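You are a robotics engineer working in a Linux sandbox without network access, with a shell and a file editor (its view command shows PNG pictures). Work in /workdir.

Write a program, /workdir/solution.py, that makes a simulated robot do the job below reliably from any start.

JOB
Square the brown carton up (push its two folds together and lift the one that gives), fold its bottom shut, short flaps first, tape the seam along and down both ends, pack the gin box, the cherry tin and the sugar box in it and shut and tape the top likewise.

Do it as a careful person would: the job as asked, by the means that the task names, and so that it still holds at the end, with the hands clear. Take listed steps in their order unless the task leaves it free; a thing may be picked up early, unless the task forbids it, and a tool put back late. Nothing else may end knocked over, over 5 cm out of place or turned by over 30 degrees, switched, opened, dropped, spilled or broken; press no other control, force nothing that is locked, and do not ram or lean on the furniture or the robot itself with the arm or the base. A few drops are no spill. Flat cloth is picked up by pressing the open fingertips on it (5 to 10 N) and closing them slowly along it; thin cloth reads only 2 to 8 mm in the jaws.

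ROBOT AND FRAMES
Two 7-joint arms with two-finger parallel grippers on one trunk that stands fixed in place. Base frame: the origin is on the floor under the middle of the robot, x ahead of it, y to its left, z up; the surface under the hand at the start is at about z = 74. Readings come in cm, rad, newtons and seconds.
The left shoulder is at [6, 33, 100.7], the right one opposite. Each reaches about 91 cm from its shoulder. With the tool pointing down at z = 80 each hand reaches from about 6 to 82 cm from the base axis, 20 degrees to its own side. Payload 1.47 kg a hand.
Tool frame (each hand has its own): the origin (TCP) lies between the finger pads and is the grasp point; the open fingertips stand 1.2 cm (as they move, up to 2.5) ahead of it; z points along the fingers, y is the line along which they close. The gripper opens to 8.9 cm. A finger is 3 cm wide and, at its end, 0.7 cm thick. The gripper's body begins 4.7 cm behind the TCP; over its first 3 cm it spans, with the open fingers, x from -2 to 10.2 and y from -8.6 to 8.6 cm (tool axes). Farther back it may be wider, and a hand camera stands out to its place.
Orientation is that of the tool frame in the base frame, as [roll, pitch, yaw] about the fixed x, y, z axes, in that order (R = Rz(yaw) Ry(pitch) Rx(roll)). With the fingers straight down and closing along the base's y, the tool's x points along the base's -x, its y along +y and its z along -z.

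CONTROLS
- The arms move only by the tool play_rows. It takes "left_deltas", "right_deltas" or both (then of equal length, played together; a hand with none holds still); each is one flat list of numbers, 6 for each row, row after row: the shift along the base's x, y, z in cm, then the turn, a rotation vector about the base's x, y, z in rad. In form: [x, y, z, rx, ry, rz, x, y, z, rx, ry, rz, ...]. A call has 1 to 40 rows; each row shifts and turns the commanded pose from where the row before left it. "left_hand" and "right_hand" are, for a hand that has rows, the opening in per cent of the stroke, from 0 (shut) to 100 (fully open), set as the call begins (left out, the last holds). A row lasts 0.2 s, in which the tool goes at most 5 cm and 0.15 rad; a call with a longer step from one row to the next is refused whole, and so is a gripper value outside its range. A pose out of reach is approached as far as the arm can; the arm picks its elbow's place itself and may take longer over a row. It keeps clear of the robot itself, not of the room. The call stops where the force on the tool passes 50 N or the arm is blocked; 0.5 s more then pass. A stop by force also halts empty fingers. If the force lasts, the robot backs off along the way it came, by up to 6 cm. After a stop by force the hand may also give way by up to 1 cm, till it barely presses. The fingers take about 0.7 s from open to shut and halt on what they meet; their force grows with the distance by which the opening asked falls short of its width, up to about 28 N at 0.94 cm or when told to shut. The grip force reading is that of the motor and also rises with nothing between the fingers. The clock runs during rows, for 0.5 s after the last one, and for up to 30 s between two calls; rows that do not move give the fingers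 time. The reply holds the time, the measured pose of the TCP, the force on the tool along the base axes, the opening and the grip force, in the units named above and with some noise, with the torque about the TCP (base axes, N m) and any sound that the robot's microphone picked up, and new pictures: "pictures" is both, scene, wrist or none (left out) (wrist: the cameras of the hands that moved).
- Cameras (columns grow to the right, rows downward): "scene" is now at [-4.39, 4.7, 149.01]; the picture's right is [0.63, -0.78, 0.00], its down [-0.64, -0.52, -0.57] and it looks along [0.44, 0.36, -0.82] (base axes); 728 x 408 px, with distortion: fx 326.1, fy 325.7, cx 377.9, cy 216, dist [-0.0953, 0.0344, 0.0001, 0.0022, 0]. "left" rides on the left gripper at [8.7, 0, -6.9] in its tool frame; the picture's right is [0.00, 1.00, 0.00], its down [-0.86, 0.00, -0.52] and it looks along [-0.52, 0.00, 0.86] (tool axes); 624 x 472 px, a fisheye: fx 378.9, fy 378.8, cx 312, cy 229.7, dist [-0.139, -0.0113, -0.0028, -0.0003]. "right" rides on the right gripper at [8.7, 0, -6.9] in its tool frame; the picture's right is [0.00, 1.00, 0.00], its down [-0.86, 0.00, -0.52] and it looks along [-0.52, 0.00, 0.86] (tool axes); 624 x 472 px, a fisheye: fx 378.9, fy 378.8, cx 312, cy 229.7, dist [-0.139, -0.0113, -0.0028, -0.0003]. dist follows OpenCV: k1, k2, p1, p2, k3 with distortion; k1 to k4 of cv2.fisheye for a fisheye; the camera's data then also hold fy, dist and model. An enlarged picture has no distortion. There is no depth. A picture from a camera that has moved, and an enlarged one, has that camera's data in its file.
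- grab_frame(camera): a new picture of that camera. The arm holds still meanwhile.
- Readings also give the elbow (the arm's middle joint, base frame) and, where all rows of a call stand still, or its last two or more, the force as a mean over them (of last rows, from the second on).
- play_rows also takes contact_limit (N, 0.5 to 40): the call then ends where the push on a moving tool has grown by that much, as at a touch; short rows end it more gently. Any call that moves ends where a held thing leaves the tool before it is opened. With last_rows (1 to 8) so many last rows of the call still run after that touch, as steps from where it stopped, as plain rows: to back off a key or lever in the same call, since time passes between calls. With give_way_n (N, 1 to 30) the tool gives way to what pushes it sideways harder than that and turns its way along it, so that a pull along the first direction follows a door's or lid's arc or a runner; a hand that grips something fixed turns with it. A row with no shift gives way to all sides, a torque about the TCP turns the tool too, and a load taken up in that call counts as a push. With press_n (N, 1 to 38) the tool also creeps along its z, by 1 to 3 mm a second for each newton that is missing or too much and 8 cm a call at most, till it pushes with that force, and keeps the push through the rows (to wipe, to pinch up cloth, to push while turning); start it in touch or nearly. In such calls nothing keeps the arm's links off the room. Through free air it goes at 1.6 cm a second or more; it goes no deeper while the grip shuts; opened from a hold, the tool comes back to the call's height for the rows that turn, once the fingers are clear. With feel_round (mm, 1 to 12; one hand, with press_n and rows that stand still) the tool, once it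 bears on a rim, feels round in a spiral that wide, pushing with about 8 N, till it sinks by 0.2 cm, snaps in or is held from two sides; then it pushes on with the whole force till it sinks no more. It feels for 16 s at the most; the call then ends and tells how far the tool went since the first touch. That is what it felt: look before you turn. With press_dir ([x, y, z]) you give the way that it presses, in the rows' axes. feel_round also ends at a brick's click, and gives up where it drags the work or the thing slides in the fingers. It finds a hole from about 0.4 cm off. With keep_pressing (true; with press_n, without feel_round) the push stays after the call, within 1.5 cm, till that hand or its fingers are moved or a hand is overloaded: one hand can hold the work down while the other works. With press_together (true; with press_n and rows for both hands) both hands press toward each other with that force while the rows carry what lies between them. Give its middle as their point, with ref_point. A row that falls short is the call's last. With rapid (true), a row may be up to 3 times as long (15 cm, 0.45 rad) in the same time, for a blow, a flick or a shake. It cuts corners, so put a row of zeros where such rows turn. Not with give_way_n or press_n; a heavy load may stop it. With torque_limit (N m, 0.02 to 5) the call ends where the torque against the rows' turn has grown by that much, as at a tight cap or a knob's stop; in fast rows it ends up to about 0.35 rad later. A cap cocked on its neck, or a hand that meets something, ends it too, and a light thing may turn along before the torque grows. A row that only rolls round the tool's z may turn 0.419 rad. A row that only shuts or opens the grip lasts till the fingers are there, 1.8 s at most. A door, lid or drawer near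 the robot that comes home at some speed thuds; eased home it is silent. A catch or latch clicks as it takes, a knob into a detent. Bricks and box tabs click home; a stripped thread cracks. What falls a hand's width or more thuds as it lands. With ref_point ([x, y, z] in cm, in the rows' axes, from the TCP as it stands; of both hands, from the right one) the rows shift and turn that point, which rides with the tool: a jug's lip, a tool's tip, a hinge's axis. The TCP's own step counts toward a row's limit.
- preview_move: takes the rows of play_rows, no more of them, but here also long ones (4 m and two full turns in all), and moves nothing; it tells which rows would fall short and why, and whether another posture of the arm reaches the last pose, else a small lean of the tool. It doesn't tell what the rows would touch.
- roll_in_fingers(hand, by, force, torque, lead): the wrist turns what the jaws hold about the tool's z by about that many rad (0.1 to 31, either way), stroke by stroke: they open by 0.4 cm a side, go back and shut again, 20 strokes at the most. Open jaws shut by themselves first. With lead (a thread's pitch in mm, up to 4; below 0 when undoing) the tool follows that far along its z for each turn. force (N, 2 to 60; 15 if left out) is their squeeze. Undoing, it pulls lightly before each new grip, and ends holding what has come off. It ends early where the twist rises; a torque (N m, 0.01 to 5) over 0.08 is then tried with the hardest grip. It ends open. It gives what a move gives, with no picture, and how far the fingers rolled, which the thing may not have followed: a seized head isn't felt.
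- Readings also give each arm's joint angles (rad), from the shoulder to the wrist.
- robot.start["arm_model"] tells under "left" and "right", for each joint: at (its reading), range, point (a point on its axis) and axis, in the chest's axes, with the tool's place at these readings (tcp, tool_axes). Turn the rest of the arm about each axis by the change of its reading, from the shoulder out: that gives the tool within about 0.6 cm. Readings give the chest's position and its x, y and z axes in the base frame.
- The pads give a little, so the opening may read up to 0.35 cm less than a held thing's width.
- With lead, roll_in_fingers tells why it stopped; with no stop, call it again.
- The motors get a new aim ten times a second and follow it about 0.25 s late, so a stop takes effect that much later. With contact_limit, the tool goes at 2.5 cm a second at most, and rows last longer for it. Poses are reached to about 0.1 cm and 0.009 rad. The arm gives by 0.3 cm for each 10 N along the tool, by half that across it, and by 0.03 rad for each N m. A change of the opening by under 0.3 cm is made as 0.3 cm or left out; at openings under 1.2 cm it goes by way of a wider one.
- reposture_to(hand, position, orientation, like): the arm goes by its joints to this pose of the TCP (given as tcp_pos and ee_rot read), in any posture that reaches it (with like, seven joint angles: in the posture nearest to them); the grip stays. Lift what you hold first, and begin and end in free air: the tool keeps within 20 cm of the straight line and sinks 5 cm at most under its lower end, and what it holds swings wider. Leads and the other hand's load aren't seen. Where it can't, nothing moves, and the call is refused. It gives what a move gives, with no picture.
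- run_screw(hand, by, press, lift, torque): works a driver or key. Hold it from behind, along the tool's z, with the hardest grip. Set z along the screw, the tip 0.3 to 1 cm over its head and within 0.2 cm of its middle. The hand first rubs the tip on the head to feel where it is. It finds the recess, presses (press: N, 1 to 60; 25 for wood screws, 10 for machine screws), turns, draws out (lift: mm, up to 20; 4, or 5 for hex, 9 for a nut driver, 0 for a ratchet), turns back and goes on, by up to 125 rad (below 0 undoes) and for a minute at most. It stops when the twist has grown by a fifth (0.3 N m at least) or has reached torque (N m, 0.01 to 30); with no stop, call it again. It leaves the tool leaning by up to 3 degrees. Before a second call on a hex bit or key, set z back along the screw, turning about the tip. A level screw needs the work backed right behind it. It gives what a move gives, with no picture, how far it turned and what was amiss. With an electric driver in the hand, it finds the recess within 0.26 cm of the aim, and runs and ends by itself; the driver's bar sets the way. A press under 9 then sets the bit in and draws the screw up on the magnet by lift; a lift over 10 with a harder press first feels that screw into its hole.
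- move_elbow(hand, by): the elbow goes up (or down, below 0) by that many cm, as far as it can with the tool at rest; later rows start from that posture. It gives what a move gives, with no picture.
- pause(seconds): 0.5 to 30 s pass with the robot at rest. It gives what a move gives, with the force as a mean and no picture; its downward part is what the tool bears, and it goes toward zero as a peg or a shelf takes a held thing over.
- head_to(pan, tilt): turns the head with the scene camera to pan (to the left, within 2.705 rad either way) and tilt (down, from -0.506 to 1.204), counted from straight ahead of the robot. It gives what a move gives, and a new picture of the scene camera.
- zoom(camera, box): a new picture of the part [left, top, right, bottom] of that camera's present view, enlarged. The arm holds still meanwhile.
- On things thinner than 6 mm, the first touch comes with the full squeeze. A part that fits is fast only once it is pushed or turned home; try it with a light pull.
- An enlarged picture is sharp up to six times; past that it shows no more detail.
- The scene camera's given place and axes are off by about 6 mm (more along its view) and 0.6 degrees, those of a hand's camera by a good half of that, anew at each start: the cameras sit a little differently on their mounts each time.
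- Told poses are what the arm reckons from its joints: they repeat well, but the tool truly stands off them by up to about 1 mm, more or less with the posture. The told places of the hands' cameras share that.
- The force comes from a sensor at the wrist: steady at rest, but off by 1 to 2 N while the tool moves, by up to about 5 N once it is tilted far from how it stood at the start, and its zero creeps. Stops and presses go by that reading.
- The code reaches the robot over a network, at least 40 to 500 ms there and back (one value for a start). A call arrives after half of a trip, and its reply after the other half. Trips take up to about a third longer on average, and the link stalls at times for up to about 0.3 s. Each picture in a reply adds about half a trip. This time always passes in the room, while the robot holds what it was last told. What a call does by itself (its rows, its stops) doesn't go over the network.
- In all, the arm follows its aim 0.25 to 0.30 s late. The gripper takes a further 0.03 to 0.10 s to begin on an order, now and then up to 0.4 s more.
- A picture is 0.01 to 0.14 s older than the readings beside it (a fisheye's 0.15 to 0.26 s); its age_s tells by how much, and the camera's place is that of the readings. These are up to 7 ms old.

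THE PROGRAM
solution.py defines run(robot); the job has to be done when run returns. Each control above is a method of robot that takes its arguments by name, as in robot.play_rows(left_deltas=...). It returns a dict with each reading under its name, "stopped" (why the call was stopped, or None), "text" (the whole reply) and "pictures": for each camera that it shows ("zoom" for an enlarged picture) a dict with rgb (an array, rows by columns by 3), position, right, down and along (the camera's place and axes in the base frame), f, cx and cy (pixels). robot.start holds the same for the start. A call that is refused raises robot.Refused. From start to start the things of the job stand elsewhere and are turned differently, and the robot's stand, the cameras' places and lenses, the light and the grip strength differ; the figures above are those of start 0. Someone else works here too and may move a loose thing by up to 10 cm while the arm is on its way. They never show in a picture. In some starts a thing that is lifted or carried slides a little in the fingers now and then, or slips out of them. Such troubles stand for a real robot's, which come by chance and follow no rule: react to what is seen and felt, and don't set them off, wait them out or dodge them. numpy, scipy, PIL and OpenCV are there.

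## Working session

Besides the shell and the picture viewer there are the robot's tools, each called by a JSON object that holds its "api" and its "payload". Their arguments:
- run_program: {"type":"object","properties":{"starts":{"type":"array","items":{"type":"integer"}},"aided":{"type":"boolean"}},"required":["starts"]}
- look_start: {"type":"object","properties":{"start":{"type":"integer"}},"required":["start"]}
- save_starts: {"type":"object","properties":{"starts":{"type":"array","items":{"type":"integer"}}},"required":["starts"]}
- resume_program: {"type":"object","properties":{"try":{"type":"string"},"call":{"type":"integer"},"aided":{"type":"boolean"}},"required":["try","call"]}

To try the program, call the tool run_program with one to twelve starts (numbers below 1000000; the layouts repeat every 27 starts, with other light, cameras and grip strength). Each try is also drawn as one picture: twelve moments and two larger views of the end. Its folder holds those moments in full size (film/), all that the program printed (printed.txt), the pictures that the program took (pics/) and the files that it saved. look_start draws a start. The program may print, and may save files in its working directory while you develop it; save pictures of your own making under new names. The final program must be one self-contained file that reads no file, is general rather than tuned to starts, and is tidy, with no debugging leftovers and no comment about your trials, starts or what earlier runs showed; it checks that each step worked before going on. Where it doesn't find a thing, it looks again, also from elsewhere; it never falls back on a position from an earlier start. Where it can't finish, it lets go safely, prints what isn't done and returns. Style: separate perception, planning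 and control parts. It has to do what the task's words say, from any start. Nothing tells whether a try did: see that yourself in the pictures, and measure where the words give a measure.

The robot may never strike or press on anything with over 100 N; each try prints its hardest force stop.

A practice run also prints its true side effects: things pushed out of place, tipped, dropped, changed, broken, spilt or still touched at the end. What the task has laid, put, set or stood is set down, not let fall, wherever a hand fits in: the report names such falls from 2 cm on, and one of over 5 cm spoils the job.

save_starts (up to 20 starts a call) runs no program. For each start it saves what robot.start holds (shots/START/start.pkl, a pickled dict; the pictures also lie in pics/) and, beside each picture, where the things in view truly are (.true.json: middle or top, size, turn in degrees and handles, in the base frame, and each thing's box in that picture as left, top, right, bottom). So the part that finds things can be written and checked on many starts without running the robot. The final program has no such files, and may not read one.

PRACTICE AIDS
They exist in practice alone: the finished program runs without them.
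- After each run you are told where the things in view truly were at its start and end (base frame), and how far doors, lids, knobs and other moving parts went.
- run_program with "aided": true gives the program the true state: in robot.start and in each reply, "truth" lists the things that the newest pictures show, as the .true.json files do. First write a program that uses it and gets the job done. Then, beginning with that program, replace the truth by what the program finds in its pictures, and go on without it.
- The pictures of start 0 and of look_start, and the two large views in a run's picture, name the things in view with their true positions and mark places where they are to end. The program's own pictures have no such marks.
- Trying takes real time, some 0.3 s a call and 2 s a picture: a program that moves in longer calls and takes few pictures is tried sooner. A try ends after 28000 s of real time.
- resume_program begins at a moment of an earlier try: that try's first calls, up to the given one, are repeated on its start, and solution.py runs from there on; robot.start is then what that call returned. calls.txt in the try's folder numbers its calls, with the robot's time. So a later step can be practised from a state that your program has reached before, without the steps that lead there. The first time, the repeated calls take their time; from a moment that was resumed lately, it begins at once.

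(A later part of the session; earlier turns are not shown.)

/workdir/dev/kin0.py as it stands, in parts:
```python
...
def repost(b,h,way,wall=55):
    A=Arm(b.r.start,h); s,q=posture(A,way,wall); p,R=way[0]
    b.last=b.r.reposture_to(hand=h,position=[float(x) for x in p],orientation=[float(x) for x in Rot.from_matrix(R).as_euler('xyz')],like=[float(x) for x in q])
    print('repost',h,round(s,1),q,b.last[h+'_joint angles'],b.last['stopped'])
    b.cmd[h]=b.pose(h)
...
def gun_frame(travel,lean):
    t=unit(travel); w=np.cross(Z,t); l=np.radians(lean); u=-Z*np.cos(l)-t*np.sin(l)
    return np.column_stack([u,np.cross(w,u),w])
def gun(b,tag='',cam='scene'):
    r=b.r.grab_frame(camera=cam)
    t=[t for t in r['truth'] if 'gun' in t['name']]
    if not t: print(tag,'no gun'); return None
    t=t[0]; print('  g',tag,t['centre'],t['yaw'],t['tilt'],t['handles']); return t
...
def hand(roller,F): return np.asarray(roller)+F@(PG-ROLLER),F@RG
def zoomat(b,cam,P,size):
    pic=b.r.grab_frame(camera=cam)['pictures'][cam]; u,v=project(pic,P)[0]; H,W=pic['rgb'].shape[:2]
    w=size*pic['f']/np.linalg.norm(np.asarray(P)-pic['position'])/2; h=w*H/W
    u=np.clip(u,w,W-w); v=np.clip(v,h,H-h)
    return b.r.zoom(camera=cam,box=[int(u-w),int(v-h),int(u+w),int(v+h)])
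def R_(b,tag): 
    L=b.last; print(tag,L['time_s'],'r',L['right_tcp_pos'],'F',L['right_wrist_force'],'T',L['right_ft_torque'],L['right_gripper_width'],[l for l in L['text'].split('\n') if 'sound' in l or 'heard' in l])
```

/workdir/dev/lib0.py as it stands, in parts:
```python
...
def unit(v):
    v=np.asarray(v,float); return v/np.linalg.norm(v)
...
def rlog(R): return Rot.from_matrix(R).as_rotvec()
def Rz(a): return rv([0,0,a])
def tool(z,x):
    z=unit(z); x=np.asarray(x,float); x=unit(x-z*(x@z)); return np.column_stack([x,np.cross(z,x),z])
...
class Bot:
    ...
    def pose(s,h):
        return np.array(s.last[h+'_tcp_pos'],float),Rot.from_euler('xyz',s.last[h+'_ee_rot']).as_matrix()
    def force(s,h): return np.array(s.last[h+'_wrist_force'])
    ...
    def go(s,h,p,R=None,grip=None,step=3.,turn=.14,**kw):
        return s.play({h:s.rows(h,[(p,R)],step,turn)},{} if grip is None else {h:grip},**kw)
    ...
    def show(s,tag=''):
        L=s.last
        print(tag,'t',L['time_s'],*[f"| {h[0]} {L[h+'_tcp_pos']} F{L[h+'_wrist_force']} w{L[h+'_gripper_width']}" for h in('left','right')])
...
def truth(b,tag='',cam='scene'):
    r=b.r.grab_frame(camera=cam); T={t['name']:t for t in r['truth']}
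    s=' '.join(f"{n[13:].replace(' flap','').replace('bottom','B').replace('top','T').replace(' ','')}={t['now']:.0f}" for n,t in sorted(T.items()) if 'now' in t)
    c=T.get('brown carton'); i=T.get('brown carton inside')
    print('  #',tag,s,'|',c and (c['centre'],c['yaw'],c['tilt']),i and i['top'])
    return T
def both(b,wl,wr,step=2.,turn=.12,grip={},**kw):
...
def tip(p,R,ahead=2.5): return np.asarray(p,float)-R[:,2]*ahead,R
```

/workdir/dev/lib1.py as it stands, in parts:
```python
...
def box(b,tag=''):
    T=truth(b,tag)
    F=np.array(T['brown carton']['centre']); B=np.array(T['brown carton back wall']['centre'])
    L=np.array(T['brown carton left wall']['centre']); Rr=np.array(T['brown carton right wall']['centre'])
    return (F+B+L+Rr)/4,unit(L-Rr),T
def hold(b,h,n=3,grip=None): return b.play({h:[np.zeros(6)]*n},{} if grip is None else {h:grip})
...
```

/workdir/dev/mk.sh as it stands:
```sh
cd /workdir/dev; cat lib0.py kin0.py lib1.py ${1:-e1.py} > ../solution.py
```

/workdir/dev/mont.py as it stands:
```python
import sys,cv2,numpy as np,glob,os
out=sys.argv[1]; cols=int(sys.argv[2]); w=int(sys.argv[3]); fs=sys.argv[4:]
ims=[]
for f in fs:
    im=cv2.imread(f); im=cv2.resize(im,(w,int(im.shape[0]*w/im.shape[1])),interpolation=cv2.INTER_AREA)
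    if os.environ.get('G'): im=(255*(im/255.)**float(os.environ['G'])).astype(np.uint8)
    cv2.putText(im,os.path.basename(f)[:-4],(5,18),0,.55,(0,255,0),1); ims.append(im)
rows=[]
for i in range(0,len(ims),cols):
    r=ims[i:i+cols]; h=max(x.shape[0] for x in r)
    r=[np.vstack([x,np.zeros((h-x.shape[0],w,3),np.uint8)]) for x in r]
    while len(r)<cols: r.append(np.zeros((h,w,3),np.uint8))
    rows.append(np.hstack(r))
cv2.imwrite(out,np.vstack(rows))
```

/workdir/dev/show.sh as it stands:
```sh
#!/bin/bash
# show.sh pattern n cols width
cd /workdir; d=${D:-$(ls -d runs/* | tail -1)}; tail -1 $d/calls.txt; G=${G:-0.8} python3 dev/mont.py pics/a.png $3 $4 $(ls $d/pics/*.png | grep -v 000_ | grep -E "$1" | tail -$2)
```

View /workdir/pics/a.png

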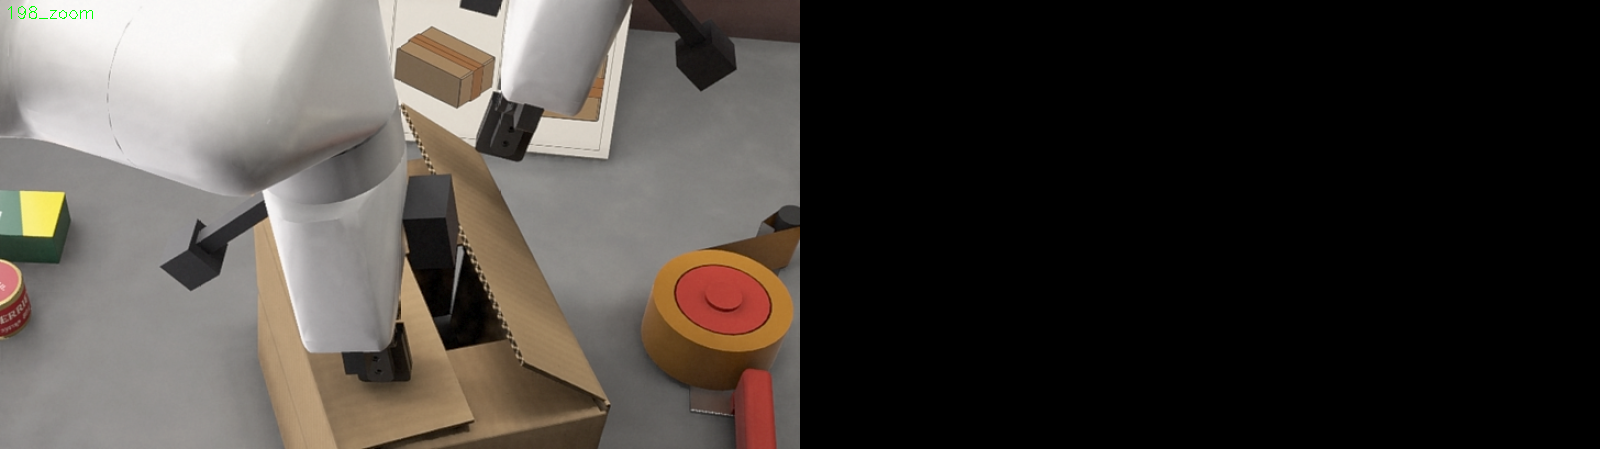

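```bash
cd /workdir
sed -n '124,140p' runs/020_start20/calls.txt; cd dev
cat >> lib1.py <<'E'
def ahead(w): return -3+np.sqrt(30.25-(w/2-.87)**2)
def foldpose(H,out,deg,lean,r=7.):
    f=np.radians(deg); l=np.radians(lean)
    d=Z*np.cos(f)-out*np.sin(f); o=Z*np.sin(f)+out*np.cos(f)
    R=tool(-Z*np.cos(l)-out*np.sin(l),out); x=R[:,0]
    c=H+d*r+o*.18+x*1.45 if x@o>0 else H+d*(r-2.9)+o*.18-x*1.45
    return tip(c,R,2.43)
GUN0=dict(H=np.array([52.2,-23.2,76.9]),yaw=-2.)
E
cat > e1.py <<'E'
def run(robot):
    b=Bot(robot)
    C,n,T=box(b); n=unit(n*[1,1,0]); n=n*np.sign(n[0]); m=np.cross(Z,n); print(C,n)
    def P(s,deg): return foldpose(C+m*s*8.2+Z*5.1,m*s,deg,28)
    for h,s in(('left',1),('right',-1)): repost(b,h,[(P(s,-15)[0]+Z*8,P(s,-15)[1]),P(s,90)],52)
    both(b,[P(1,-15)],[P(-1,-15)],grip={'left':0,'right':0})
    for degs in((0,15),(30,45,62),(75,90),(96,),(100,)):
        both(b,[P(1,d) for d in degs],[P(-1,d) for d in degs],step=.8); b.show(degs); truth(b)
    degs=(80,62,45,30); both(b,[P(1,d) for d in degs],[P(-1,d) for d in degs],step=1.5); 
    both(b,[(b.cmd['left'][0]+Z*6+m*3,None)],[(b.cmd['right'][0]+Z*10-m*12,None)])
    C,n,T=box(b); n=unit(n*[1,1,0]); n=n*np.sign(n[0]); m=np.cross(Z,n); print(C,n)
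    l=np.radians(18); RL=tool(-Z*np.cos(l)+n*np.sin(l),-n)
    def HP(h,w): return tip(C-n*10+Z*(5.28+h)-RL[:,0]*1.45,RL,ahead(w))
    repost(b,'left',[HP(10,6),HP(0,6)],52)
    b.go('left',*HP(5.5,6),grip=67); b.go('left',*HP(2,6),step=.7); b.show(); truth(b)
    b.go('left',*HP(0,4),grip=45,step=.5); b.show(); truth(b)
    for k in range(3):
        if b.force('left')[2]>17: break
        b.go('left',b.cmd['left'][0]-Z*.25); b.show(); truth(b)
    robot.grab_frame(camera='left')
    H=GUN0['H']; G=Rz(np.radians(GUN0['yaw']))
    P,R=H+G@PG,G@RG
    far=C+n*14; near=C-n*14
    way=[(P+Z*20,R),(P,R),(P+Z*20,R),hand(far,gun_frame(-n,0)),hand(far+Z*7,gun_frame(-n,40)),hand(near+Z*7,gun_frame(-n,40)),hand(near,gun_frame(-n,50))]
    repost(b,'right',way)
    b.go('right',P+Z*2,R,grip=55); b.go('right',P-Z*.3,R,contact_limit=4,step=.3); hold(b,'right',5,0); b.show('grip')
    b.go('right',P+Z*2,R,step=.5);b.go('right',P+Z*25,R)
    b.go('right',*hand(far+n*2+Z*10,gun_frame(-n,5))); b.show('over'); gun(b)
    zoomat(b,'scene',far+Z*12,40); robot.grab_frame(camera='left')
    b.go('right',*hand(far+n*1.5,gun_frame(-n,5)),step=1.5); R_(b,'down');
    b.go('right',*hand(far-n*2,gun_frame(-n,5)),step=.2,contact_limit=3); R_(b,'touch'); truth(b)
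    print((b.cmd['right'][0]-hand(C,gun_frame(-n,5))[0])@n)
    zoomat(b,'scene',far+Z*8,40); robot.grab_frame(camera='right')
E
./mk.sh
```

```text
124 143.2 s grab_frame
125 143.5 s grab_frame
126 145.4 s play_rows
127 147.4 s reposture_to
128 149.1 s play_rows
129 151.0 s play_rows
130 155.1 s play_rows
131 155.3 s grab_frame
132 156.4 s play_rows
133 158.2 s play_rows
134 159.6 s play_rows
135 159.9 s grab_frame
136 161.8 s reposture_to
137 164.4 s reposture_to
138 166.1 s play_rows
139 167.5 s play_rows
140 167.7 s grab_frame
```

{"api": "resume_program", "payload": {"try": "runs/020_start20", "call": 134, "aided": true}}

```text
start 20: the program ran to its end; ended at 225 s after 47 calls; force stops 0; side effects: kit carton back bottom is still touched; kit carton front bottom is still touched; kit taper is still touched; pressed on wall light b with the arm or base; picture: runs/022_start20/film.png
truly, at the start (base frame, cm): brown carton middle [56.8, 16.0, 74.2], turned -90.0 degrees; gin box middle [68.8, 40.5, 75.7], turned -85.0 degrees; brown carton inside top [52.3, 16.0, 82.3], turned -90.0 degrees; cherry tin middle [59.5, 36.7, 76.0], turned -126.0 degrees; sugar box middle [41.7, 36.4, 75.7], turned 83.0 degrees; brown carton back wall middle [56.8, 0.0, 75.1], turned to 178.0 degrees (shut 90.0, open 0.0); brown carton back bottom flap middle [47.7, 0.0, 75.1], turned to 0.0 degrees (shut 90.0, open 0.0); brown carton back top flap middle [65.9, 0.0, 75.1], turned to 0.0 degrees (shut 90.0, open 0.0); red tape gun middle [61.7, -21.8, 76.9], turned -2.0 degrees; brown carton front bottom flap middle [47.7, 16.0, 74.2], turned to 0.0 degrees (shut 90.0, open 0.0); brown carton left wall middle [56.8, 20.0, 74.8], turned to 2.0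 degrees (shut 90.0, open 0.0); brown carton left bottom flap middle [48.1, 20.0, 74.8], turned to 0.0 degrees (shut 90.0, open 0.0); brown carton front top flap middle [65.9, 16.0, 74.2], turned to 0.0 degrees (shut 90.0, open 0.0); brown carton left top flap middle [65.5, 20.0, 74.8], turned to 0.0 degrees (shut 90.0, open 0.0)
truly, at the end (base frame, cm): brown carton middle [51.6, -3.3, 87.1], turned 0.0 degrees; gin box middle [68.8, 40.5, 75.7], turned -85.0 degrees; brown carton inside top [51.7, 4.8, 91.6], turned 0.0 degrees; cherry tin middle [60.1, 37.4, 76.0], turned -124.0 degrees; sugar box middle [41.7, 36.4, 75.7], turned 83.0 degrees; brown carton left bottom flap middle [43.8, 4.7, 91.0], turned to 101.3 degrees (shut 90.0, open 0.0); red tape gun middle [68.1, 3.3, 100.5], turned -20.0 degrees; brown carton left wall middle [39.8, 4.9, 87.1], turned to 87.6 degrees (shut 90.0, open 0.0); brown carton front bottom flap middle [51.7, 0.7, 92.6], turned to 84.5 degrees (shut 90.0, open 0.0); brown carton back bottom flap middle [52.3, 9.0, 92.5], turned to 85.6 degrees (shut 90.0, open 0.0); brown carton right bottom flap middle [60.1, 5.0, 91.4], turned to 95.9 degrees (shut 90.0, open 0.0); brown carton back wall middle [52.4, 13.0, 87.1], turned to 92.4 degrees (shut 90.0, open 0.0); brown carton left top flap middle [39.8, 4.9, 78.4], turned to 0.0 degrees (shut 90.0, open 0.0); brown carton right wall middle [64.2, 4.8, 87.1], turned to 87.6 degrees (shut 90.0, open 0.0); brown carton front top flap middle [51.6, -3.3, 78.0], turned to 0.9 degrees (shut 90.0, open 0.0); brown carton right top flap middle [64.2, 4.8, 78.4], turned to 0.0 degrees (shut 90.0, open 0.0)
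truly, parts that move: brown carton back wall turns from 90 (shut) to 0 (open) degrees: 178 at the start, 92.1 to 178 on the way, 92.4 at the end; brown carton back bottom flap turns from 90 (shut) to 0 (open) degrees: 0 at the start, 0 to 90.4 on the way, 85.6 at the end; brown carton back top flap turns from 90 (shut) to 0 (open) degrees: 0 at the start, 0 to 0.8 on the way, 0.5 at the end; brown carton front bottom flap turns from 90 (shut) to 0 (open) degrees: 0 at the start, -1.6 to 90.6 on the way, 84.5 at the end; brown carton left wall turns from 90 (shut) to 0 (open) degrees: 2 at the start, 2 to 87.9 on the way, 87.6 at the end; brown carton left bottom flap turns from 90 (shut) to 0 (open) degrees: 0 at the start, 0 to 101.6 on the way, 101.3 at the end; brown carton front top flap turns from 90 (shut) to 0 (open) degrees: 0 at the start, -0.1 to 0.9 on the way, 0.9 at the end; brown carton left top flap turns from 90 (shut) to 0 (open) degrees: 0 at the start, 0 to 0 on the way, 0 at the end
leftT=0 leftwall=88 rightB=96 rightT=0 rightwall=88 | ([51.6, -3.2, 87.1], 0.0, 90) [51.6, 5.0, 91.6]
[51.95  4.95 87.1 ] [ 1. -0. -0.]
repost left 19.6 [ 0.27 -0.27  0.42  2.15 -0.11  1.   -2.41] [0.305, -0.265, 0.393, 2.145, -0.112, 1.002, -2.396] None
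 t 189.8 | l [42.73, 4.89, 97.18] F[-1.2, -0.1, 6.0] w6.01 | r [51.77, -14.35, 109.78] F[0.2, -0.4, 0.6] w0.0
  #  backB=66 backT=1 backwall=92 frontB=65 frontT=0 leftB=101 leftT=0 leftwall=88 rightB=96 rightT=0 rightwall=88 | ([51.6, -3.3, 87.1], 0.0, 90) None
 t 191.8 | l [42.74, 4.9, 95.63] F[-0.1, 0.3, 7.8] w4.03 | r [51.77, -14.36, 109.78] F[0.0, -0.2, 0.7] w0.0
  #  backB=85 backT=1 backwall=92 frontB=85 frontT=1 leftB=101 leftT=0 leftwall=88 rightB=96 rightT=0 rightwall=88 | ([51.6, -3.3, 87.1], 0.0, 90) None
 t 193.1 | l [42.71, 4.87, 95.39] F[0.2, 0.4, 8.8] w4.03 | r [51.77, -14.36, 109.78] F[0.3, -0.4, 0.7] w0.0
  #  backB=87 backT=1 backwall=92 frontB=86 frontT=1 leftB=101 leftT=0 leftwall=88 rightB=96 rightT=0 rightwall=88 | ([51.6, -3.3, 87.1], 0.0, 90) None
 t 194.5 | l [42.73, 4.9, 95.1] F[0.0, 0.5, 8.5] w4.03 | r [51.77, -14.35, 109.78] F[0.1, -0.5, 0.6] w0.0
  #  backB=90 backT=1 backwall=92 frontB=89 frontT=1 leftB=101 leftT=0 leftwall=88 rightB=96 rightT=0 rightwall=88 | ([51.6, -3.3, 87.1], 0.0, 90) None
 t 195.9 | l [42.71, 4.87, 95.02] F[-0.6, 0.8, 10.2] w4.08 | r [51.77, -14.36, 109.78] F[0.2, -0.4, 0.5] w0.0
  #  backB=90 backT=1 backwall=92 frontB=90 frontT=1 leftB=101 leftT=0 leftwall=88 rightB=96 rightT=0 rightwall=88 | ([51.6, -3.3, 87.1], 0.0, 90) None
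repost right 11.1 [-0.72 -0.23  0.85  2.55 -0.56 -0.04  0.78] [-0.731, -0.236, 0.857, 2.557, -0.55, -0.044, 0.777] None
STOP stopped in row 8 (right hand): the force on the tool changed by as much as was asked; the comma
grip t 206.9 | l [42.73, 4.8, 95.32] F[-1.7, -0.1, 5.6] w4.0 | r [56.6, -23.35, 76.84] F[0.6, -1.4, 5.2] w2.21
over t 215.0 | l [42.74, 4.77, 95.35] F[-1.9, -0.6, 6.3] w4.0 | r [68.73, 3.67, 115.08] F[0.3, -0.7, -3.4] w2.21
  g  [71.2, 3.4, 110.4] -22.0 86 [[68.1, 3.9, 119.4]]
down 218.8 r [68.26, 3.65, 105.09] F [0.3, -0.8, -3.3] T [0.02, 0.2, 0.03] 2.21 []
STOP stopped in row 18 (right hand): the force on the tool changed by as much as was asked; the comm
touch 223.2 r [65.44, 3.63, 105.13] F [1.3, -0.7, -3.6] T [0.05, -0.07, 0.0] 2.21 []
  #  backB=86 backT=0 backwall=92 frontB=84 frontT=1 leftB=101 leftT=0 leftwall=88 rightB=96 rightwall=88 | ([51.6, -3.3, 87.1], 0.0, 90) [51.7, 4.8, 91.6]
11.862840951258171
```

```bash
cd /workdir; cat runs/022_start20/printed.txt | cut -c1-220 | sed 's/backT=[-0-9]* //;s/frontT=[-0-9]* //;s/leftT=[-0-9]* //;s/rightT=[-0-9]* //' | head -22;  dev/show.sh 'zoom|right|left' 6 3 530
```

```text
  #  backB=0 backwall=92 frontB=0 leftB=101 leftwall=88 rightB=96 rightwall=88 | ([51.6, -3.3, 87.1], 0.0, 90) [51.7, 4.9, 91.6]
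[51.97  4.9  87.1 ] [ 1.   -0.01 -0.  ]
repost left 18.5 [-0.27 -0.06  0.36  1.84  0.52  1.34  1.53] [-0.234, -0.056, 0.328, 1.845, 0.518, 1.337, 1.539] None
repost right 19.7 [ 0.36 -0.   -0.04  1.81  0.5   1.21  1.75] [0.433, -0.007, -0.115, 1.815, 0.497, 1.206, 1.749] None
(0, 15) t 168.3 | l [52.09, 14.23, 100.57] F[-1.5, 4.6, 1.6] w0.0 | r [51.98, -4.35, 100.47] F[-0.4, -5.8, 0.7] w0.0
  #  backB=13 backwall=92 frontB=13 leftB=101 leftwall=88 rightB=96 rightwall=88 | ([51.7, -3.3, 87.1], 0.0, 90) [51.7, 4.9, 91.6]
(30, 45, 62) t 171.2 | l [52.14, 9.62, 97.4] F[-0.3, 3.4, 4.1] w0.0 | r [52.04, 0.2, 97.33] F[0.0, -4.3, 4.2] w0.0
  #  backB=59 backwall=92 frontB=59 leftB=101 leftwall=88 rightB=96 rightwall=88 | ([51.7, -3.2, 87.1], 0.0, 90) [51.7, 4.9, 91.6]
(75, 90) t 173.2 | l [52.13, 8.94, 95.67] F[-1.7, 1.8, 6.8] w0.0 | r [52.04, 0.9, 95.77] F[-0.6, -3.0, 8.0] w0.0
  #  backB=84 backwall=92 frontB=82 leftB=101 leftwall=88 rightB=96 rightwall=88 | ([51.7, -3.2, 87.1], 0.0, 90) [51.7, 5.0, 91.6]
(96,) t 174.6 | l [52.16, 8.89, 95.27] F[-1.6, 1.4, 7.0] w0.0 | r [52.03, 0.96, 95.33] F[-0.6, -1.8, 7.8] w0.0
  #  backB=89 backwall=92 frontB=88 leftB=101 leftwall=88 rightB=96 rightwall=88 | ([51.7, -3.2, 87.1], 0.0, 90) [51.7, 5.0, 91.6]
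(100,) t 176.0 | l [52.15, 8.91, 95.17] F[-2.1, 0.6, 10.1] w0.0 | r [52.04, 0.98, 95.19] F[-1.0, -2.4, 8.6] w0.0
  #  backB=90 backwall=92 frontB=91 leftB=101 leftwall=88 rightB=96 rightwall=88 | ([51.7, -3.2, 87.1], 0.0, 90) [51.7, 5.0, 91.6]
  #  backB=49 backwall=92 frontB=48 leftB=101 leftwall=88 rightB=96 rightwall=88 | ([51.6, -3.2, 87.1], 0.0, 90) [51.6, 5.0, 91.6]
[51.95  4.95 87.1 ] [ 1. -0. -0.]
repost left 19.6 [ 0.27 -0.27  0.42  2.15 -0.11  1.   -2.41] [0.305, -0.265, 0.393, 2.145, -0.112, 1.002, -2.396] None
 t 189.8 | l [42.73, 4.89, 97.18] F[-1.2, -0.1, 6.0] w6.01 | r [51.77, -14.35, 109.78] F[0.2, -0.4, 0.6] w0.0
  #  backB=66 backwall=92 frontB=65 leftB=101 leftwall=88 rightB=96 rightwall=88 | ([51.6, -3.3, 87.1], 0.0, 90) None
 t 191.8 | l [42.74, 4.9, 95.63] F[-0.1, 0.3, 7.8] w4.03 | r [51.77, -14.36, 109.78] F[0.0, -0.2, 0.7] w0.0
  #  backB=85 backwall=92 frontB=85 leftB=101 leftwall=88 rightB=96 rightwall=88 | ([51.6, -3.3, 87.1], 0.0, 90) None
 t 193.1 | l [42.71, 4.87, 95.39] F[0.2, 0.4, 8.8] w4.03 | r [51.77, -14.36, 109.78] F[0.3, -0.4, 0.7] w0.0
181 224.5 s grab_frame
```

View /workdir/pics/a.png

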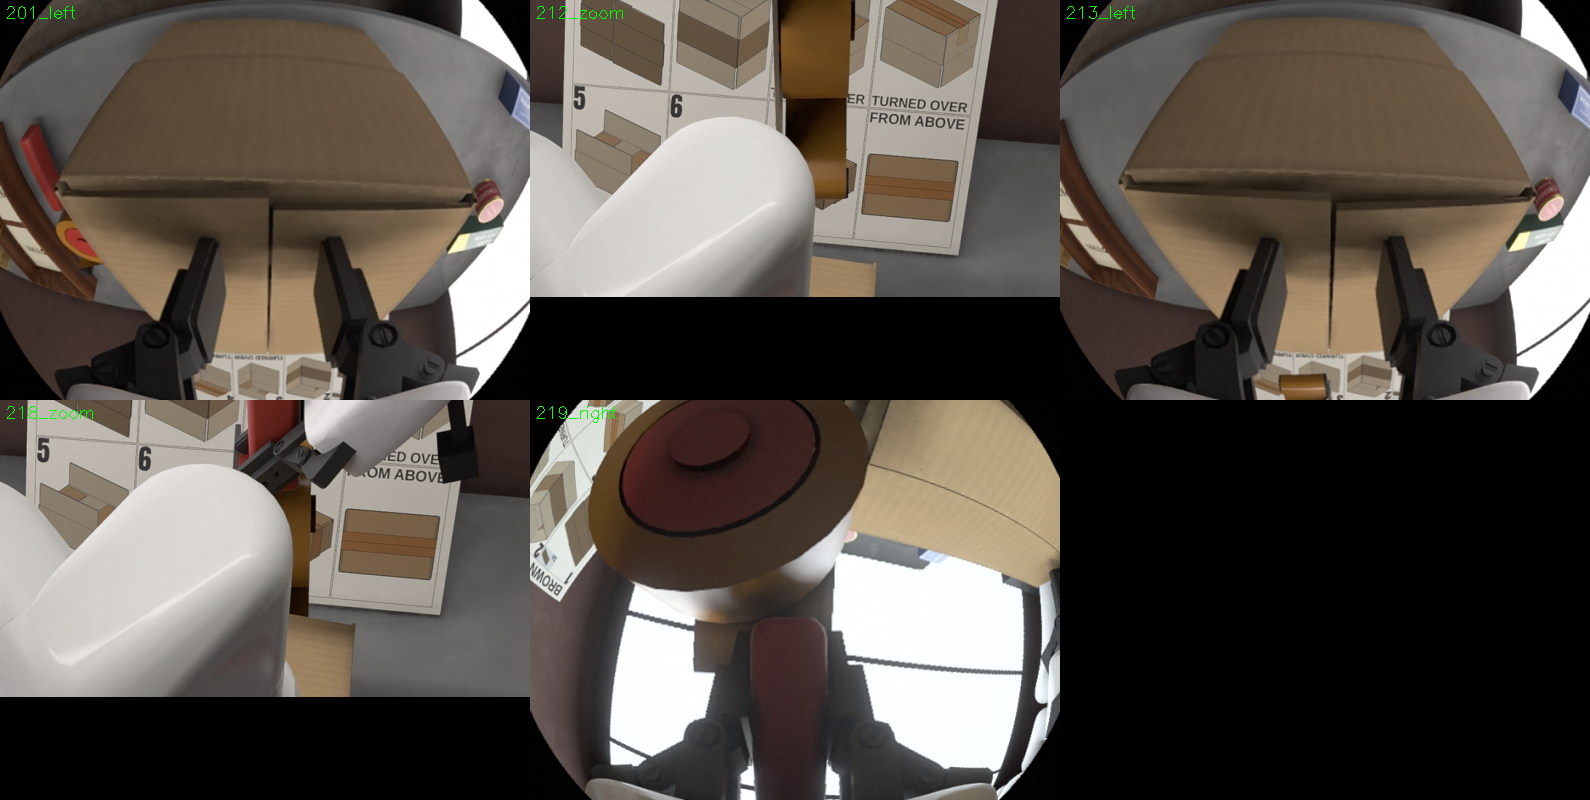

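```bash
cd /workdir; sed -n '160,181p' runs/022_start20/calls.txt | tr '\n' ';'; cd dev; cat > e1.py <<'E'
def err(b,h,tag=''):
    p,R=b.pose(h); q,Q=b.cmd[h]; print(tag,h,'err',p-q,np.degrees(rlog(R@Q.T)),b.last[h+'_joint angles'],b.last[h+'_wrist_force'])
def run(robot):
    b=Bot(robot)
    C=np.array([51.95,4.95,87.1]); n=X
    H=GUN0['H']; G=Rz(np.radians(GUN0['yaw']))
    P,R=H+G@PG,G@RG
    far=C+n*14; near=C-n*14
    b.show()
    b.go('right',P+Z*2,R,grip=55); err(b,'right'); b.show(); print(b.last['text'][:300])
    b.go('right',P-Z*.3,R,contact_limit=4,step=.3); print(b.last['text'][:500]); b.show()
    hold(b,'right',5,0); b.show('grip'); err(b,'right')
    b.go('right',P+Z*2,R,step=.5);err(b,'right');b.go('right',P+Z*25,R);err(b,'right'); print(b.last['text'][:300])
    b.go('right',*hand(far+n*2+Z*10,gun_frame(-n,5))); err(b,'right'); print(b.last['text'][:300])
E
./mk.sh
```

```text
160 194.5 s play_rows;161 194.8 s grab_frame;162 195.9 s play_rows;163 196.1 s grab_frame;164 196.5 s grab_frame;165 200.1 s reposture_to;166 202.3 s play_rows;167 204.8 s play_rows;168 206.9 s play_rows;169 208.8 s play_rows;170 211.2 s play_rows;171 215.0 s play_rows;172 215.4 s grab_frame;173 215.8 s grab_frame;174 216.2 s zoom;175 216.5 s grab_frame;176 218.8 s play_rows;177 223.2 s play_rows;178 223.4 s grab_frame;179 223.8 s grab_frame;180 224.2 s zoom;181 224.5 s grab_frame;
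```

{"api": "resume_program", "payload": {"try": "runs/022_start20", "call": 165, "aided": true}}

```text
start 20: the program ran to its end; ended at 216 s after 6 calls; force stops 0; side effects: kit carton back bottom is still touched; kit carton front bottom is still touched; kit taper is still touched; pressed on wall light b with the arm or base; picture: runs/023_start20/film.png
truly, at the start (base frame, cm): brown carton middle [56.8, 16.0, 74.2], turned -90.0 degrees; gin box middle [68.8, 40.5, 75.7], turned -85.0 degrees; brown carton inside top [52.3, 16.0, 82.3], turned -90.0 degrees; cherry tin middle [59.5, 36.7, 76.0], turned -126.0 degrees; sugar box middle [41.7, 36.4, 75.7], turned 83.0 degrees; brown carton back wall middle [56.8, 0.0, 75.1], turned to 178.0 degrees (shut 90.0, open 0.0); brown carton back bottom flap middle [47.7, 0.0, 75.1], turned to 0.0 degrees (shut 90.0, open 0.0); brown carton back top flap middle [65.9, 0.0, 75.1], turned to 0.0 degrees (shut 90.0, open 0.0); red tape gun middle [61.7, -21.8, 76.9], turned -2.0 degrees; brown carton front bottom flap middle [47.7, 16.0, 74.2], turned to 0.0 degrees (shut 90.0, open 0.0); brown carton left wall middle [56.8, 20.0, 74.8], turned to 2.0 degrees (shut 90.0, open 0.0); brown carton left bottom flap middle [48.1, 20.0, 74.8], turned to 0.0 degrees (shut 90.0, open 0.0); brown carton front top flap middle [65.9, 16.0, 74.2], turned to 0.0 degrees (shut 90.0, open 0.0); brown carton left top flap middle [65.5, 20.0, 74.8], turned to 0.0 degrees (shut 90.0, open 0.0)
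truly, at the end (base frame, cm): brown carton middle [51.6, -3.3, 87.1], turned 0.0 degrees; gin box middle [68.8, 40.5, 75.7], turned -85.0 degrees; brown carton inside top [51.7, 4.8, 91.6], turned 0.0 degrees; cherry tin middle [60.1, 37.4, 76.0], turned -124.0 degrees; sugar box middle [41.7, 36.4, 75.7], turned 83.0 degrees; brown carton left bottom flap middle [43.8, 4.7, 91.0], turned to 101.3 degrees (shut 90.0, open 0.0); red tape gun middle [71.3, 3.2, 110.5], turned -20.0 degrees; brown carton left wall middle [39.8, 4.9, 87.1], turned to 87.6 degrees (shut 90.0, open 0.0); brown carton front bottom flap middle [51.7, 0.7, 92.4], turned to 86.8 degrees (shut 90.0, open 0.0); brown carton back bottom flap middle [52.3, 9.0, 92.4], turned to 87.9 degrees (shut 90.0, open 0.0); brown carton back wall middle [52.4, 13.0, 87.1], turned to 92.4 degrees (shut 90.0, open 0.0); brown carton left top flap middle [39.8, 4.9, 78.4], turned to 0.0 degrees (shut 90.0, open 0.0); brown carton right bottom flap middle [60.1, 5.0, 91.4], turned to 95.9 degrees (shut 90.0, open 0.0); brown carton front top flap middle [51.6, -3.3, 78.0], turned to 0.9 degrees (shut 90.0, open 0.0); brown carton back top flap middle [52.4, 13.0, 78.0], turned to 0.6 degrees (shut 90.0, open 0.0); brown carton right wall middle [64.2, 4.8, 87.1], turned to 87.6 degrees (shut 90.0, open 0.0)
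truly, parts that move: brown carton back wall turns from 90 (shut) to 0 (open) degrees: 178 at the start, 92.3 to 178 on the way, 92.4 at the end; brown carton back bottom flap turns from 90 (shut) to 0 (open) degrees: 0 at the start, 0 to 90.4 on the way, 87.9 at the end; brown carton back top flap turns from 90 (shut) to 0 (open) degrees: 0 at the start, 0 to 0.8 on the way, 0.6 at the end; brown carton front bottom flap turns from 90 (shut) to 0 (open) degrees: 0 at the start, 0 to 90.6 on the way, 86.8 at the end; brown carton left wall turns from 90 (shut) to 0 (open) degrees: 2 at the start, 2 to 87.7 on the way, 87.6 at the end; brown carton left bottom flap turns from 90 (shut) to 0 (open) degrees: 0 at the start, 0 to 101.4 on the way, 101.3 at the end; brown carton front top flap turns from 90 (shut) to 0 (open) degrees: 0 at the start, -0.1 to 0.9 on the way, 0.9 at the end; brown carton left top flap turns from 90 (shut) to 0 (open) degrees: 0 at the start, 0 to 0 on the way, 0 at the end
10.4] w4.08 | r [56.58, -23.38, 96.72] F[0.6, -0.9, -0.1] w0.0
 right err [ 0.04  0.04 -0.03] [ 0.07  0.08 -0.17] [-1.951, -0.782, 2.108, 2.548, -0.389, -0.663, 1.009] [0.6, -0.9, 0.1]
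 t 202.3 | l [42.71, 4.87, 95.01] F[-0.7, 0.9, 10.2] w4.08 | r [56.64, -23.31, 78.67] F[0.6, -0.9, 0.1] w4.84
time_s: 202.3
left_tcp_pos: [42.71, 4.87, 95.01]
left_ee_rot: [-3.14, 0.323, 3.135]
left_wrist_force: [-0.7, 0.9, 10.2]
left_ft_torque: [0.05, 0.02, 0.02]
left_gripper_width: 4.08
left_gripper_force: 1.3
left_joint angles: [0.297, -0.176, 0.417, 2.353, -0.209, 0.712, -2.288]
left_elbow: [5.01, 31.1,
STOP stopped in row 8 (right hand): the force on the tool changed by as much as was asked; the comma
time_s: 204.8
left_tcp_pos: [42.73, 4.81, 95.31]
left_ee_rot: [-3.138, 0.324, 3.137]
left_wrist_force: [-1.4, 0.4, 5.7]
left_ft_torque: [0.02, 0.0, 0.05]
left_gripper_width: 4.0
left_gripper_force: 0.2
left_joint angles: [0.298, -0.18, 0.417, 2.347, -0.204, 0.719, -2.292]
left_elbow: [4.91, 31.09, 130.4]
right_tcp_pos: [56.57, -23.32, 76.7]
right_ee_rot: [3.141, -0.782, -0.037]
right_wrist_force: [0.8, -0.7, 0.3]
right_ft_torque: [0.11, 0.11, 0.06]
right_gripper_width: 4.84
right_gripper_force: 
 t 204.8 | l [42.73, 4.81, 95.31] F[-1.4, 0.4, 5.7] w4.0 | r [56.57, -23.32, 76.7] F[0.8, -0.7, 0.3] w4.84
grip t 207.0 | l [42.73, 4.79, 95.33] F[-1.4, 0.2, 6.0] w4.0 | r [56.58, -23.39, 76.85] F[0.3, -1.4, 3.9] w2.21
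 right err [ 0.01 -0.07  0.15] [ 0.03 -0.17 -0.07] [-1.977, -0.855, 2.15, 2.532, -0.351, -0.71, 1.026] [0.3, -1.4, 3.9]
 right err [ 0.01 -0.07 -0.02] [-0.06  0.2  -0.07] [-1.953, -0.78, 2.107, 2.55, -0.393, -0.663, 1.007] [0.5, -0.6, -4.1]
 right err [ 0.1  -0.05  0.01] [-0.06  0.03 -0.01] [-0.305, -0.283, 0.476, 2.506, -0.344, 0.127, 0.565] [0.7, -0.7, -4.4]
time_s: 212.1
left_tcp_pos: [42.74, 4.76, 95.35]
left_ee_rot: [-3.136, 0.324, 3.135]
left_wrist_force: [-1.6, 0.2, 6.2]
left_ft_torque: [0.01, 0.01, 0.01]
left_gripper_width: 4.0
left_gripper_force: 0.0
left_joint angles: [0.298, -0.18, 0.417, 2.347, -0.204, 0.719, -2.292]
left_elbow: [4.91, 31.09, 
 right err [-0.84 -1.98 -0.93] [-4.83 -4.52  4.42] [0.232, 0.948, 0.515, 0.36, 0.175, 1.489, 1.908] [0.2, -0.5, -3.5]
time_s: 215.9
left_tcp_pos: [42.74, 4.76, 95.35]
left_ee_rot: [-3.136, 0.324, 3.135]
left_wrist_force: [-1.4, 0.1, 6.2]
left_ft_torque: [0.0, -0.01, 0.01]
left_gripper_width: 4.0
left_gripper_force: 0.3
left_joint angles: [0.298, -0.18, 0.417, 2.347, -0.204, 0.719, -2.292]
left_elbow: [4.91, 31.09,
```

```bash
cd /workdir; cat runs/023_start20/printed.txt | cut -c1-420 | head -30
```

```text
 t 200.1 | l [42.71, 4.87, 95.02] F[-0.9, 1.0, 10.4] w4.08 | r [56.58, -23.38, 96.72] F[0.6, -0.9, -0.1] w0.0
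 right err [ 0.04  0.04 -0.03] [ 0.07  0.08 -0.17] [-1.951, -0.782, 2.108, 2.548, -0.389, -0.663, 1.009] [0.6, -0.9, 0.1]
 t 202.3 | l [42.71, 4.87, 95.01] F[-0.7, 0.9, 10.2] w4.08 | r [56.64, -23.31, 78.67] F[0.6, -0.9, 0.1] w4.84
time_s: 202.3
left_tcp_pos: [42.71, 4.87, 95.01]
left_ee_rot: [-3.14, 0.323, 3.135]
left_wrist_force: [-0.7, 0.9, 10.2]
left_ft_torque: [0.05, 0.02, 0.02]
left_gripper_width: 4.08
left_gripper_force: 1.3
left_joint angles: [0.297, -0.176, 0.417, 2.353, -0.209, 0.712, -2.288]
left_elbow: [5.01, 31.1,
STOP stopped in row 8 (right hand): the force on the tool changed by as much as was asked; the comma
time_s: 204.8
left_tcp_pos: [42.73, 4.81, 95.31]
left_ee_rot: [-3.138, 0.324, 3.137]
left_wrist_force: [-1.4, 0.4, 5.7]
left_ft_torque: [0.02, 0.0, 0.05]
left_gripper_width: 4.0
left_gripper_force: 0.2
left_joint angles: [0.298, -0.18, 0.417, 2.347, -0.204, 0.719, -2.292]
left_elbow: [4.91, 31.09, 130.4]
right_tcp_pos: [56.57, -23.32, 76.7]
right_ee_rot: [3.141, -0.782, -0.037]
right_wrist_force: [0.8, -0.7, 0.3]
right_ft_torque: [0.11, 0.11, 0.06]
right_gripper_width: 4.84
right_gripper_force: 
 t 204.8 | l [42.73, 4.81, 95.31] F[-1.4, 0.4, 5.7] w4.0 | r [56.57, -23.32, 76.7] F[0.8, -0.7, 0.3] w4.84
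grip t 207.0 | l [42.73, 4.79, 95.33] F[-1.4, 0.2, 6.0] w4.0 | r [56.58, -23.39, 76.85] F[0.3, -1.4, 3.9] w2.21
```

```bash
cd /workdir
cd dev; cat >> lib1.py <<'E'
def err(b,h,tag=''):
    p,R=b.pose(h); q,Q=b.cmd[h]; print(tag,h,'err',p-q,np.degrees(rlog(R@Q.T)),b.last[h+'_joint angles'],b.last[h+'_wrist_force'])
E
cat > e1.py <<'E'
def run(robot):
    b=Bot(robot)
    C=np.array([51.95,4.95,87.1]); n=X
    b.go('left',b.cmd['left'][0]-Z*.45); b.show()
    F=gun_frame(-n,20); W=C+n*13.65
    b.go('right',*hand(W+n*1.5+Z*9,F)); err(b,'right'); robot.grab_frame(camera='left')
    b.go('right',*hand(W+n*1.5,F)); err(b,'right'); gun(b)
    for k in range(10):
        b.go('right',b.cmd['right'][0]-n*.35,step=.4); R_(b,f'in{k}')
        if b.force('right')[0]>4.5: break
    d=(b.cmd['right'][0]-hand(C,F)[0])@n; print(d); truth(b)
    zoomat(b,'right',W+Z*3,20)
    for z in(1,2,3,4,5):
        b.go('right',*hand(C+n*d+Z*z,F),step=.4); R_(b,f'up{z}')
    truth(b); zoomat(b,'right',W+Z*3,20); robot.grab_frame(camera='left')
E
./mk.sh
```

```text
(no output)
```

{"api": "resume_program", "payload": {"try": "runs/023_start20", "call": 170, "aided": true}}

```text
start 20: the program ran to its end; ended at 235 s after 22 calls; force stops 0; side effects: kit carton back bottom is still touched; kit carton front bottom is still touched; kit taper is still touched; pressed on wall light b with the arm or base; picture: runs/024_start20/film.png
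truly, at the start (base frame, cm): brown carton middle [56.8, 16.0, 74.2], turned -90.0 degrees; gin box middle [68.8, 40.5, 75.7], turned -85.0 degrees; brown carton inside top [52.3, 16.0, 82.3], turned -90.0 degrees; cherry tin middle [59.5, 36.7, 76.0], turned -126.0 degrees; sugar box middle [41.7, 36.4, 75.7], turned 83.0 degrees; brown carton back wall middle [56.8, 0.0, 75.1], turned to 178.0 degrees (shut 90.0, open 0.0); brown carton back bottom flap middle [47.7, 0.0, 75.1], turned to 0.0 degrees (shut 90.0, open 0.0); brown carton back top flap middle [65.9, 0.0, 75.1], turned to 0.0 degrees (shut 90.0, open 0.0); red tape gun middle [61.7, -21.8, 76.9], turned -2.0 degrees; brown carton front bottom flap middle [47.7, 16.0, 74.2], turned to 0.0 degrees (shut 90.0, open 0.0); brown carton left wall middle [56.8, 20.0, 74.8], turned to 2.0 degrees (shut 90.0, open 0.0); brown carton left bottom flap middle [48.1, 20.0, 74.8], turned to 0.0 degrees (shut 90.0, open 0.0); brown carton front top flap middle [65.9, 16.0, 74.2], turned to 0.0 degrees (shut 90.0, open 0.0); brown carton left top flap middle [65.5, 20.0, 74.8], turned to 0.0 degrees (shut 90.0, open 0.0)
truly, at the end (base frame, cm): brown carton middle [51.6, -3.4, 87.1], turned 0.0 degrees; gin box middle [68.8, 40.5, 75.7], turned -85.0 degrees; brown carton inside top [51.7, 4.8, 91.6], turned 0.0 degrees; cherry tin middle [60.1, 37.4, 76.0], turned -124.0 degrees; sugar box middle [41.7, 36.4, 75.7], turned 83.0 degrees; brown carton left bottom flap middle [43.8, 4.7, 91.0], turned to 101.3 degrees (shut 90.0, open 0.0); red tape gun middle [65.4, 5.5, 106.7], turned 2.0 degrees; brown carton left wall middle [39.8, 4.9, 87.1], turned to 87.6 degrees (shut 90.0, open 0.0); brown carton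 front bottom flap middle [51.7, 0.7, 92.3], turned to 89.4 degrees (shut 90.0, open 0.0); brown carton back bottom flap middle [52.3, 8.9, 92.2], turned to 90.4 degrees (shut 90.0, open 0.0); brown carton back wall middle [52.4, 13.0, 87.1], turned to 92.4 degrees (shut 90.0, open 0.0); brown carton left top flap middle [39.8, 4.9, 78.4], turned to 0.0 degrees (shut 90.0, open 0.0); brown carton right bottom flap middle [60.1, 4.9, 91.4], turned to 95.8 degrees (shut 90.0, open 0.0); brown carton front top flap middle [51.6, -3.3, 78.0], turned to 1.0 degrees (shut 90.0, open 0.0); brown carton right wall middle [64.2, 4.8, 87.1], turned to 87.6 degrees (shut 90.0, open 0.0); leaflet middle [96.2, 8.0, 87.3], turned -90.0 degrees
truly, parts that move: brown carton back wall turns from 90 (shut) to 0 (open) degrees: 178 at the start, 92.4 to 178 on the way, 92.4 at the end; brown carton back bottom flap turns from 90 (shut) to 0 (open) degrees: 0 at the start, 0 to 90.4 on the way, 90.4 at the end; brown carton back top flap turns from 90 (shut) to 0 (open) degrees: 0 at the start, 0 to 0 on the way, 0 at the end; brown carton front bottom flap turns from 90 (shut) to 0 (open) degrees: 0 at the start, 0 to 90.1 on the way, 89.4 at the end; brown carton left wall turns from 90 (shut) to 0 (open) degrees: 2 at the start, 2 to 87.6 on the way, 87.6 at the end; brown carton left bottom flap turns from 90 (shut) to 0 (open) degrees: 0 at the start, 0 to 101.3 on the way, 101.3 at the end; brown carton front top flap turns from 90 (shut) to 0 (open) degrees: 0 at the start, 0 to 1 on the way, 1 at the end; brown carton left top flap turns from 90 (shut) to 0 (open) degrees: 0 at the start, 0 to 0 on the way, 0 at the end
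 t 213.1 | l [42.73, 4.74, 95.05] F[-2.5, 0.5, 9.1] w4.08 | r [56.7, -23.4, 101.8] F[0.7, -0.7, -4.2] w2.21
 right err [ 0.14 -0.09  0.14] [ 0.07 -0.35 -0.13] [0.017, 0.36, 0.545, 1.431, 0.513, 0.808, 1.649] [0.8, -1.1, -3.2]
 right err [ 0.04 -0.02 -0.01] [ 0.19  0.01 -0.15] [-0.042, 0.407, 0.621, 1.632, 0.59, 0.609, 1.497] [0.3, -1.0, -3.4]
  g  [67.2, 5.4, 101.7] 2.0 91 [[62.4, 5.3, 109.9]]
in0 220.7 r [63.44, 5.43, 105.83] F [0.1, -0.9, -3.7] T [0.06, 0.25, 0.03] 2.21 []
in1 221.7 r [63.12, 5.38, 105.83] F [0.4, -0.8, -3.3] T [0.01, 0.27, 0.04] 2.21 []
in2 222.9 r [62.81, 5.46, 105.88] F [0.8, -0.9, -3.3] T [0.03, 0.26, 0.06] 2.21 []
in3 223.9 r [62.57, 5.38, 105.92] F [3.5, -0.2, -3.6] T [0.12, -0.16, -0.04] 2.21 []
in4 225.0 r [62.3, 5.3, 105.98] F [4.8, -0.4, -3.1] T [0.1, -0.32, -0.06] 2.21 []
13.400000000000006
  #  backB=90 backwall=92 frontB=89 frontT=1 leftB=101 leftT=0 leftwall=88 rightB=96 rightT=0 rightwall=88 | ([51.6, -3.4, 87.2], 0.0, 90) [51.7, 4.8, 91.6]
up1 227.6 r [62.19, 5.29, 106.95] F [3.1, -0.9, -3.9] T [0.03, -0.14, -0.05] 2.21 []
up2 229.0 r [62.09, 5.44, 107.91] F [2.0, -0.9, -3.6] T [0.03, 0.02, 0.0] 2.21 []
up3 230.4 r [62.03, 5.43, 108.86] F [0.4, -0.7, -3.4] T [0.01, 0.24, 0.03] 2.21 []
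up4 231.8 r [62.04, 5.48, 109.89] F [0.4, -0.8, -3.4] T [0.02, 0.24, 0.04] 2.21 []
up5 233.2 r [62.05, 5.48, 110.86] F [0.4, -1.0, -3.4] T [0.04, 0.25, 0.05] 2.21 []
  #  backB=90 backwall=92 frontB=89 frontT=1 leftB=101 leftT=0 leftwall=88 rightB=96 rightwall=88 | ([51.6, -3.4, 87.1], 0.0, 90) [51.7, 4.8, 91.6]
```

```bash
cd /workdir; head -8 runs/024_start20/printed.txt | cut -c1-220;  dev/show.sh 'zoom|right|left' 6 3 530
```

```text
 t 213.1 | l [42.73, 4.74, 95.05] F[-2.5, 0.5, 9.1] w4.08 | r [56.7, -23.4, 101.8] F[0.7, -0.7, -4.2] w2.21
 right err [ 0.14 -0.09  0.14] [ 0.07 -0.35 -0.13] [0.017, 0.36, 0.545, 1.431, 0.513, 0.808, 1.649] [0.8, -1.1, -3.2]
 right err [ 0.04 -0.02 -0.01] [ 0.19  0.01 -0.15] [-0.042, 0.407, 0.621, 1.632, 0.59, 0.609, 1.497] [0.3, -1.0, -3.4]
  g  [67.2, 5.4, 101.7] 2.0 91 [[62.4, 5.3, 109.9]]
in0 220.7 r [63.44, 5.43, 105.83] F [0.1, -0.9, -3.7] T [0.06, 0.25, 0.03] 2.21 []
in1 221.7 r [63.12, 5.38, 105.83] F [0.4, -0.8, -3.3] T [0.01, 0.27, 0.04] 2.21 []
in2 222.9 r [62.81, 5.46, 105.88] F [0.8, -0.9, -3.3] T [0.03, 0.26, 0.06] 2.21 []
in3 223.9 r [62.57, 5.38, 105.92] F [3.5, -0.2, -3.6] T [0.12, -0.16, -0.04] 2.21 []
192 234.5 s grab_frame
```

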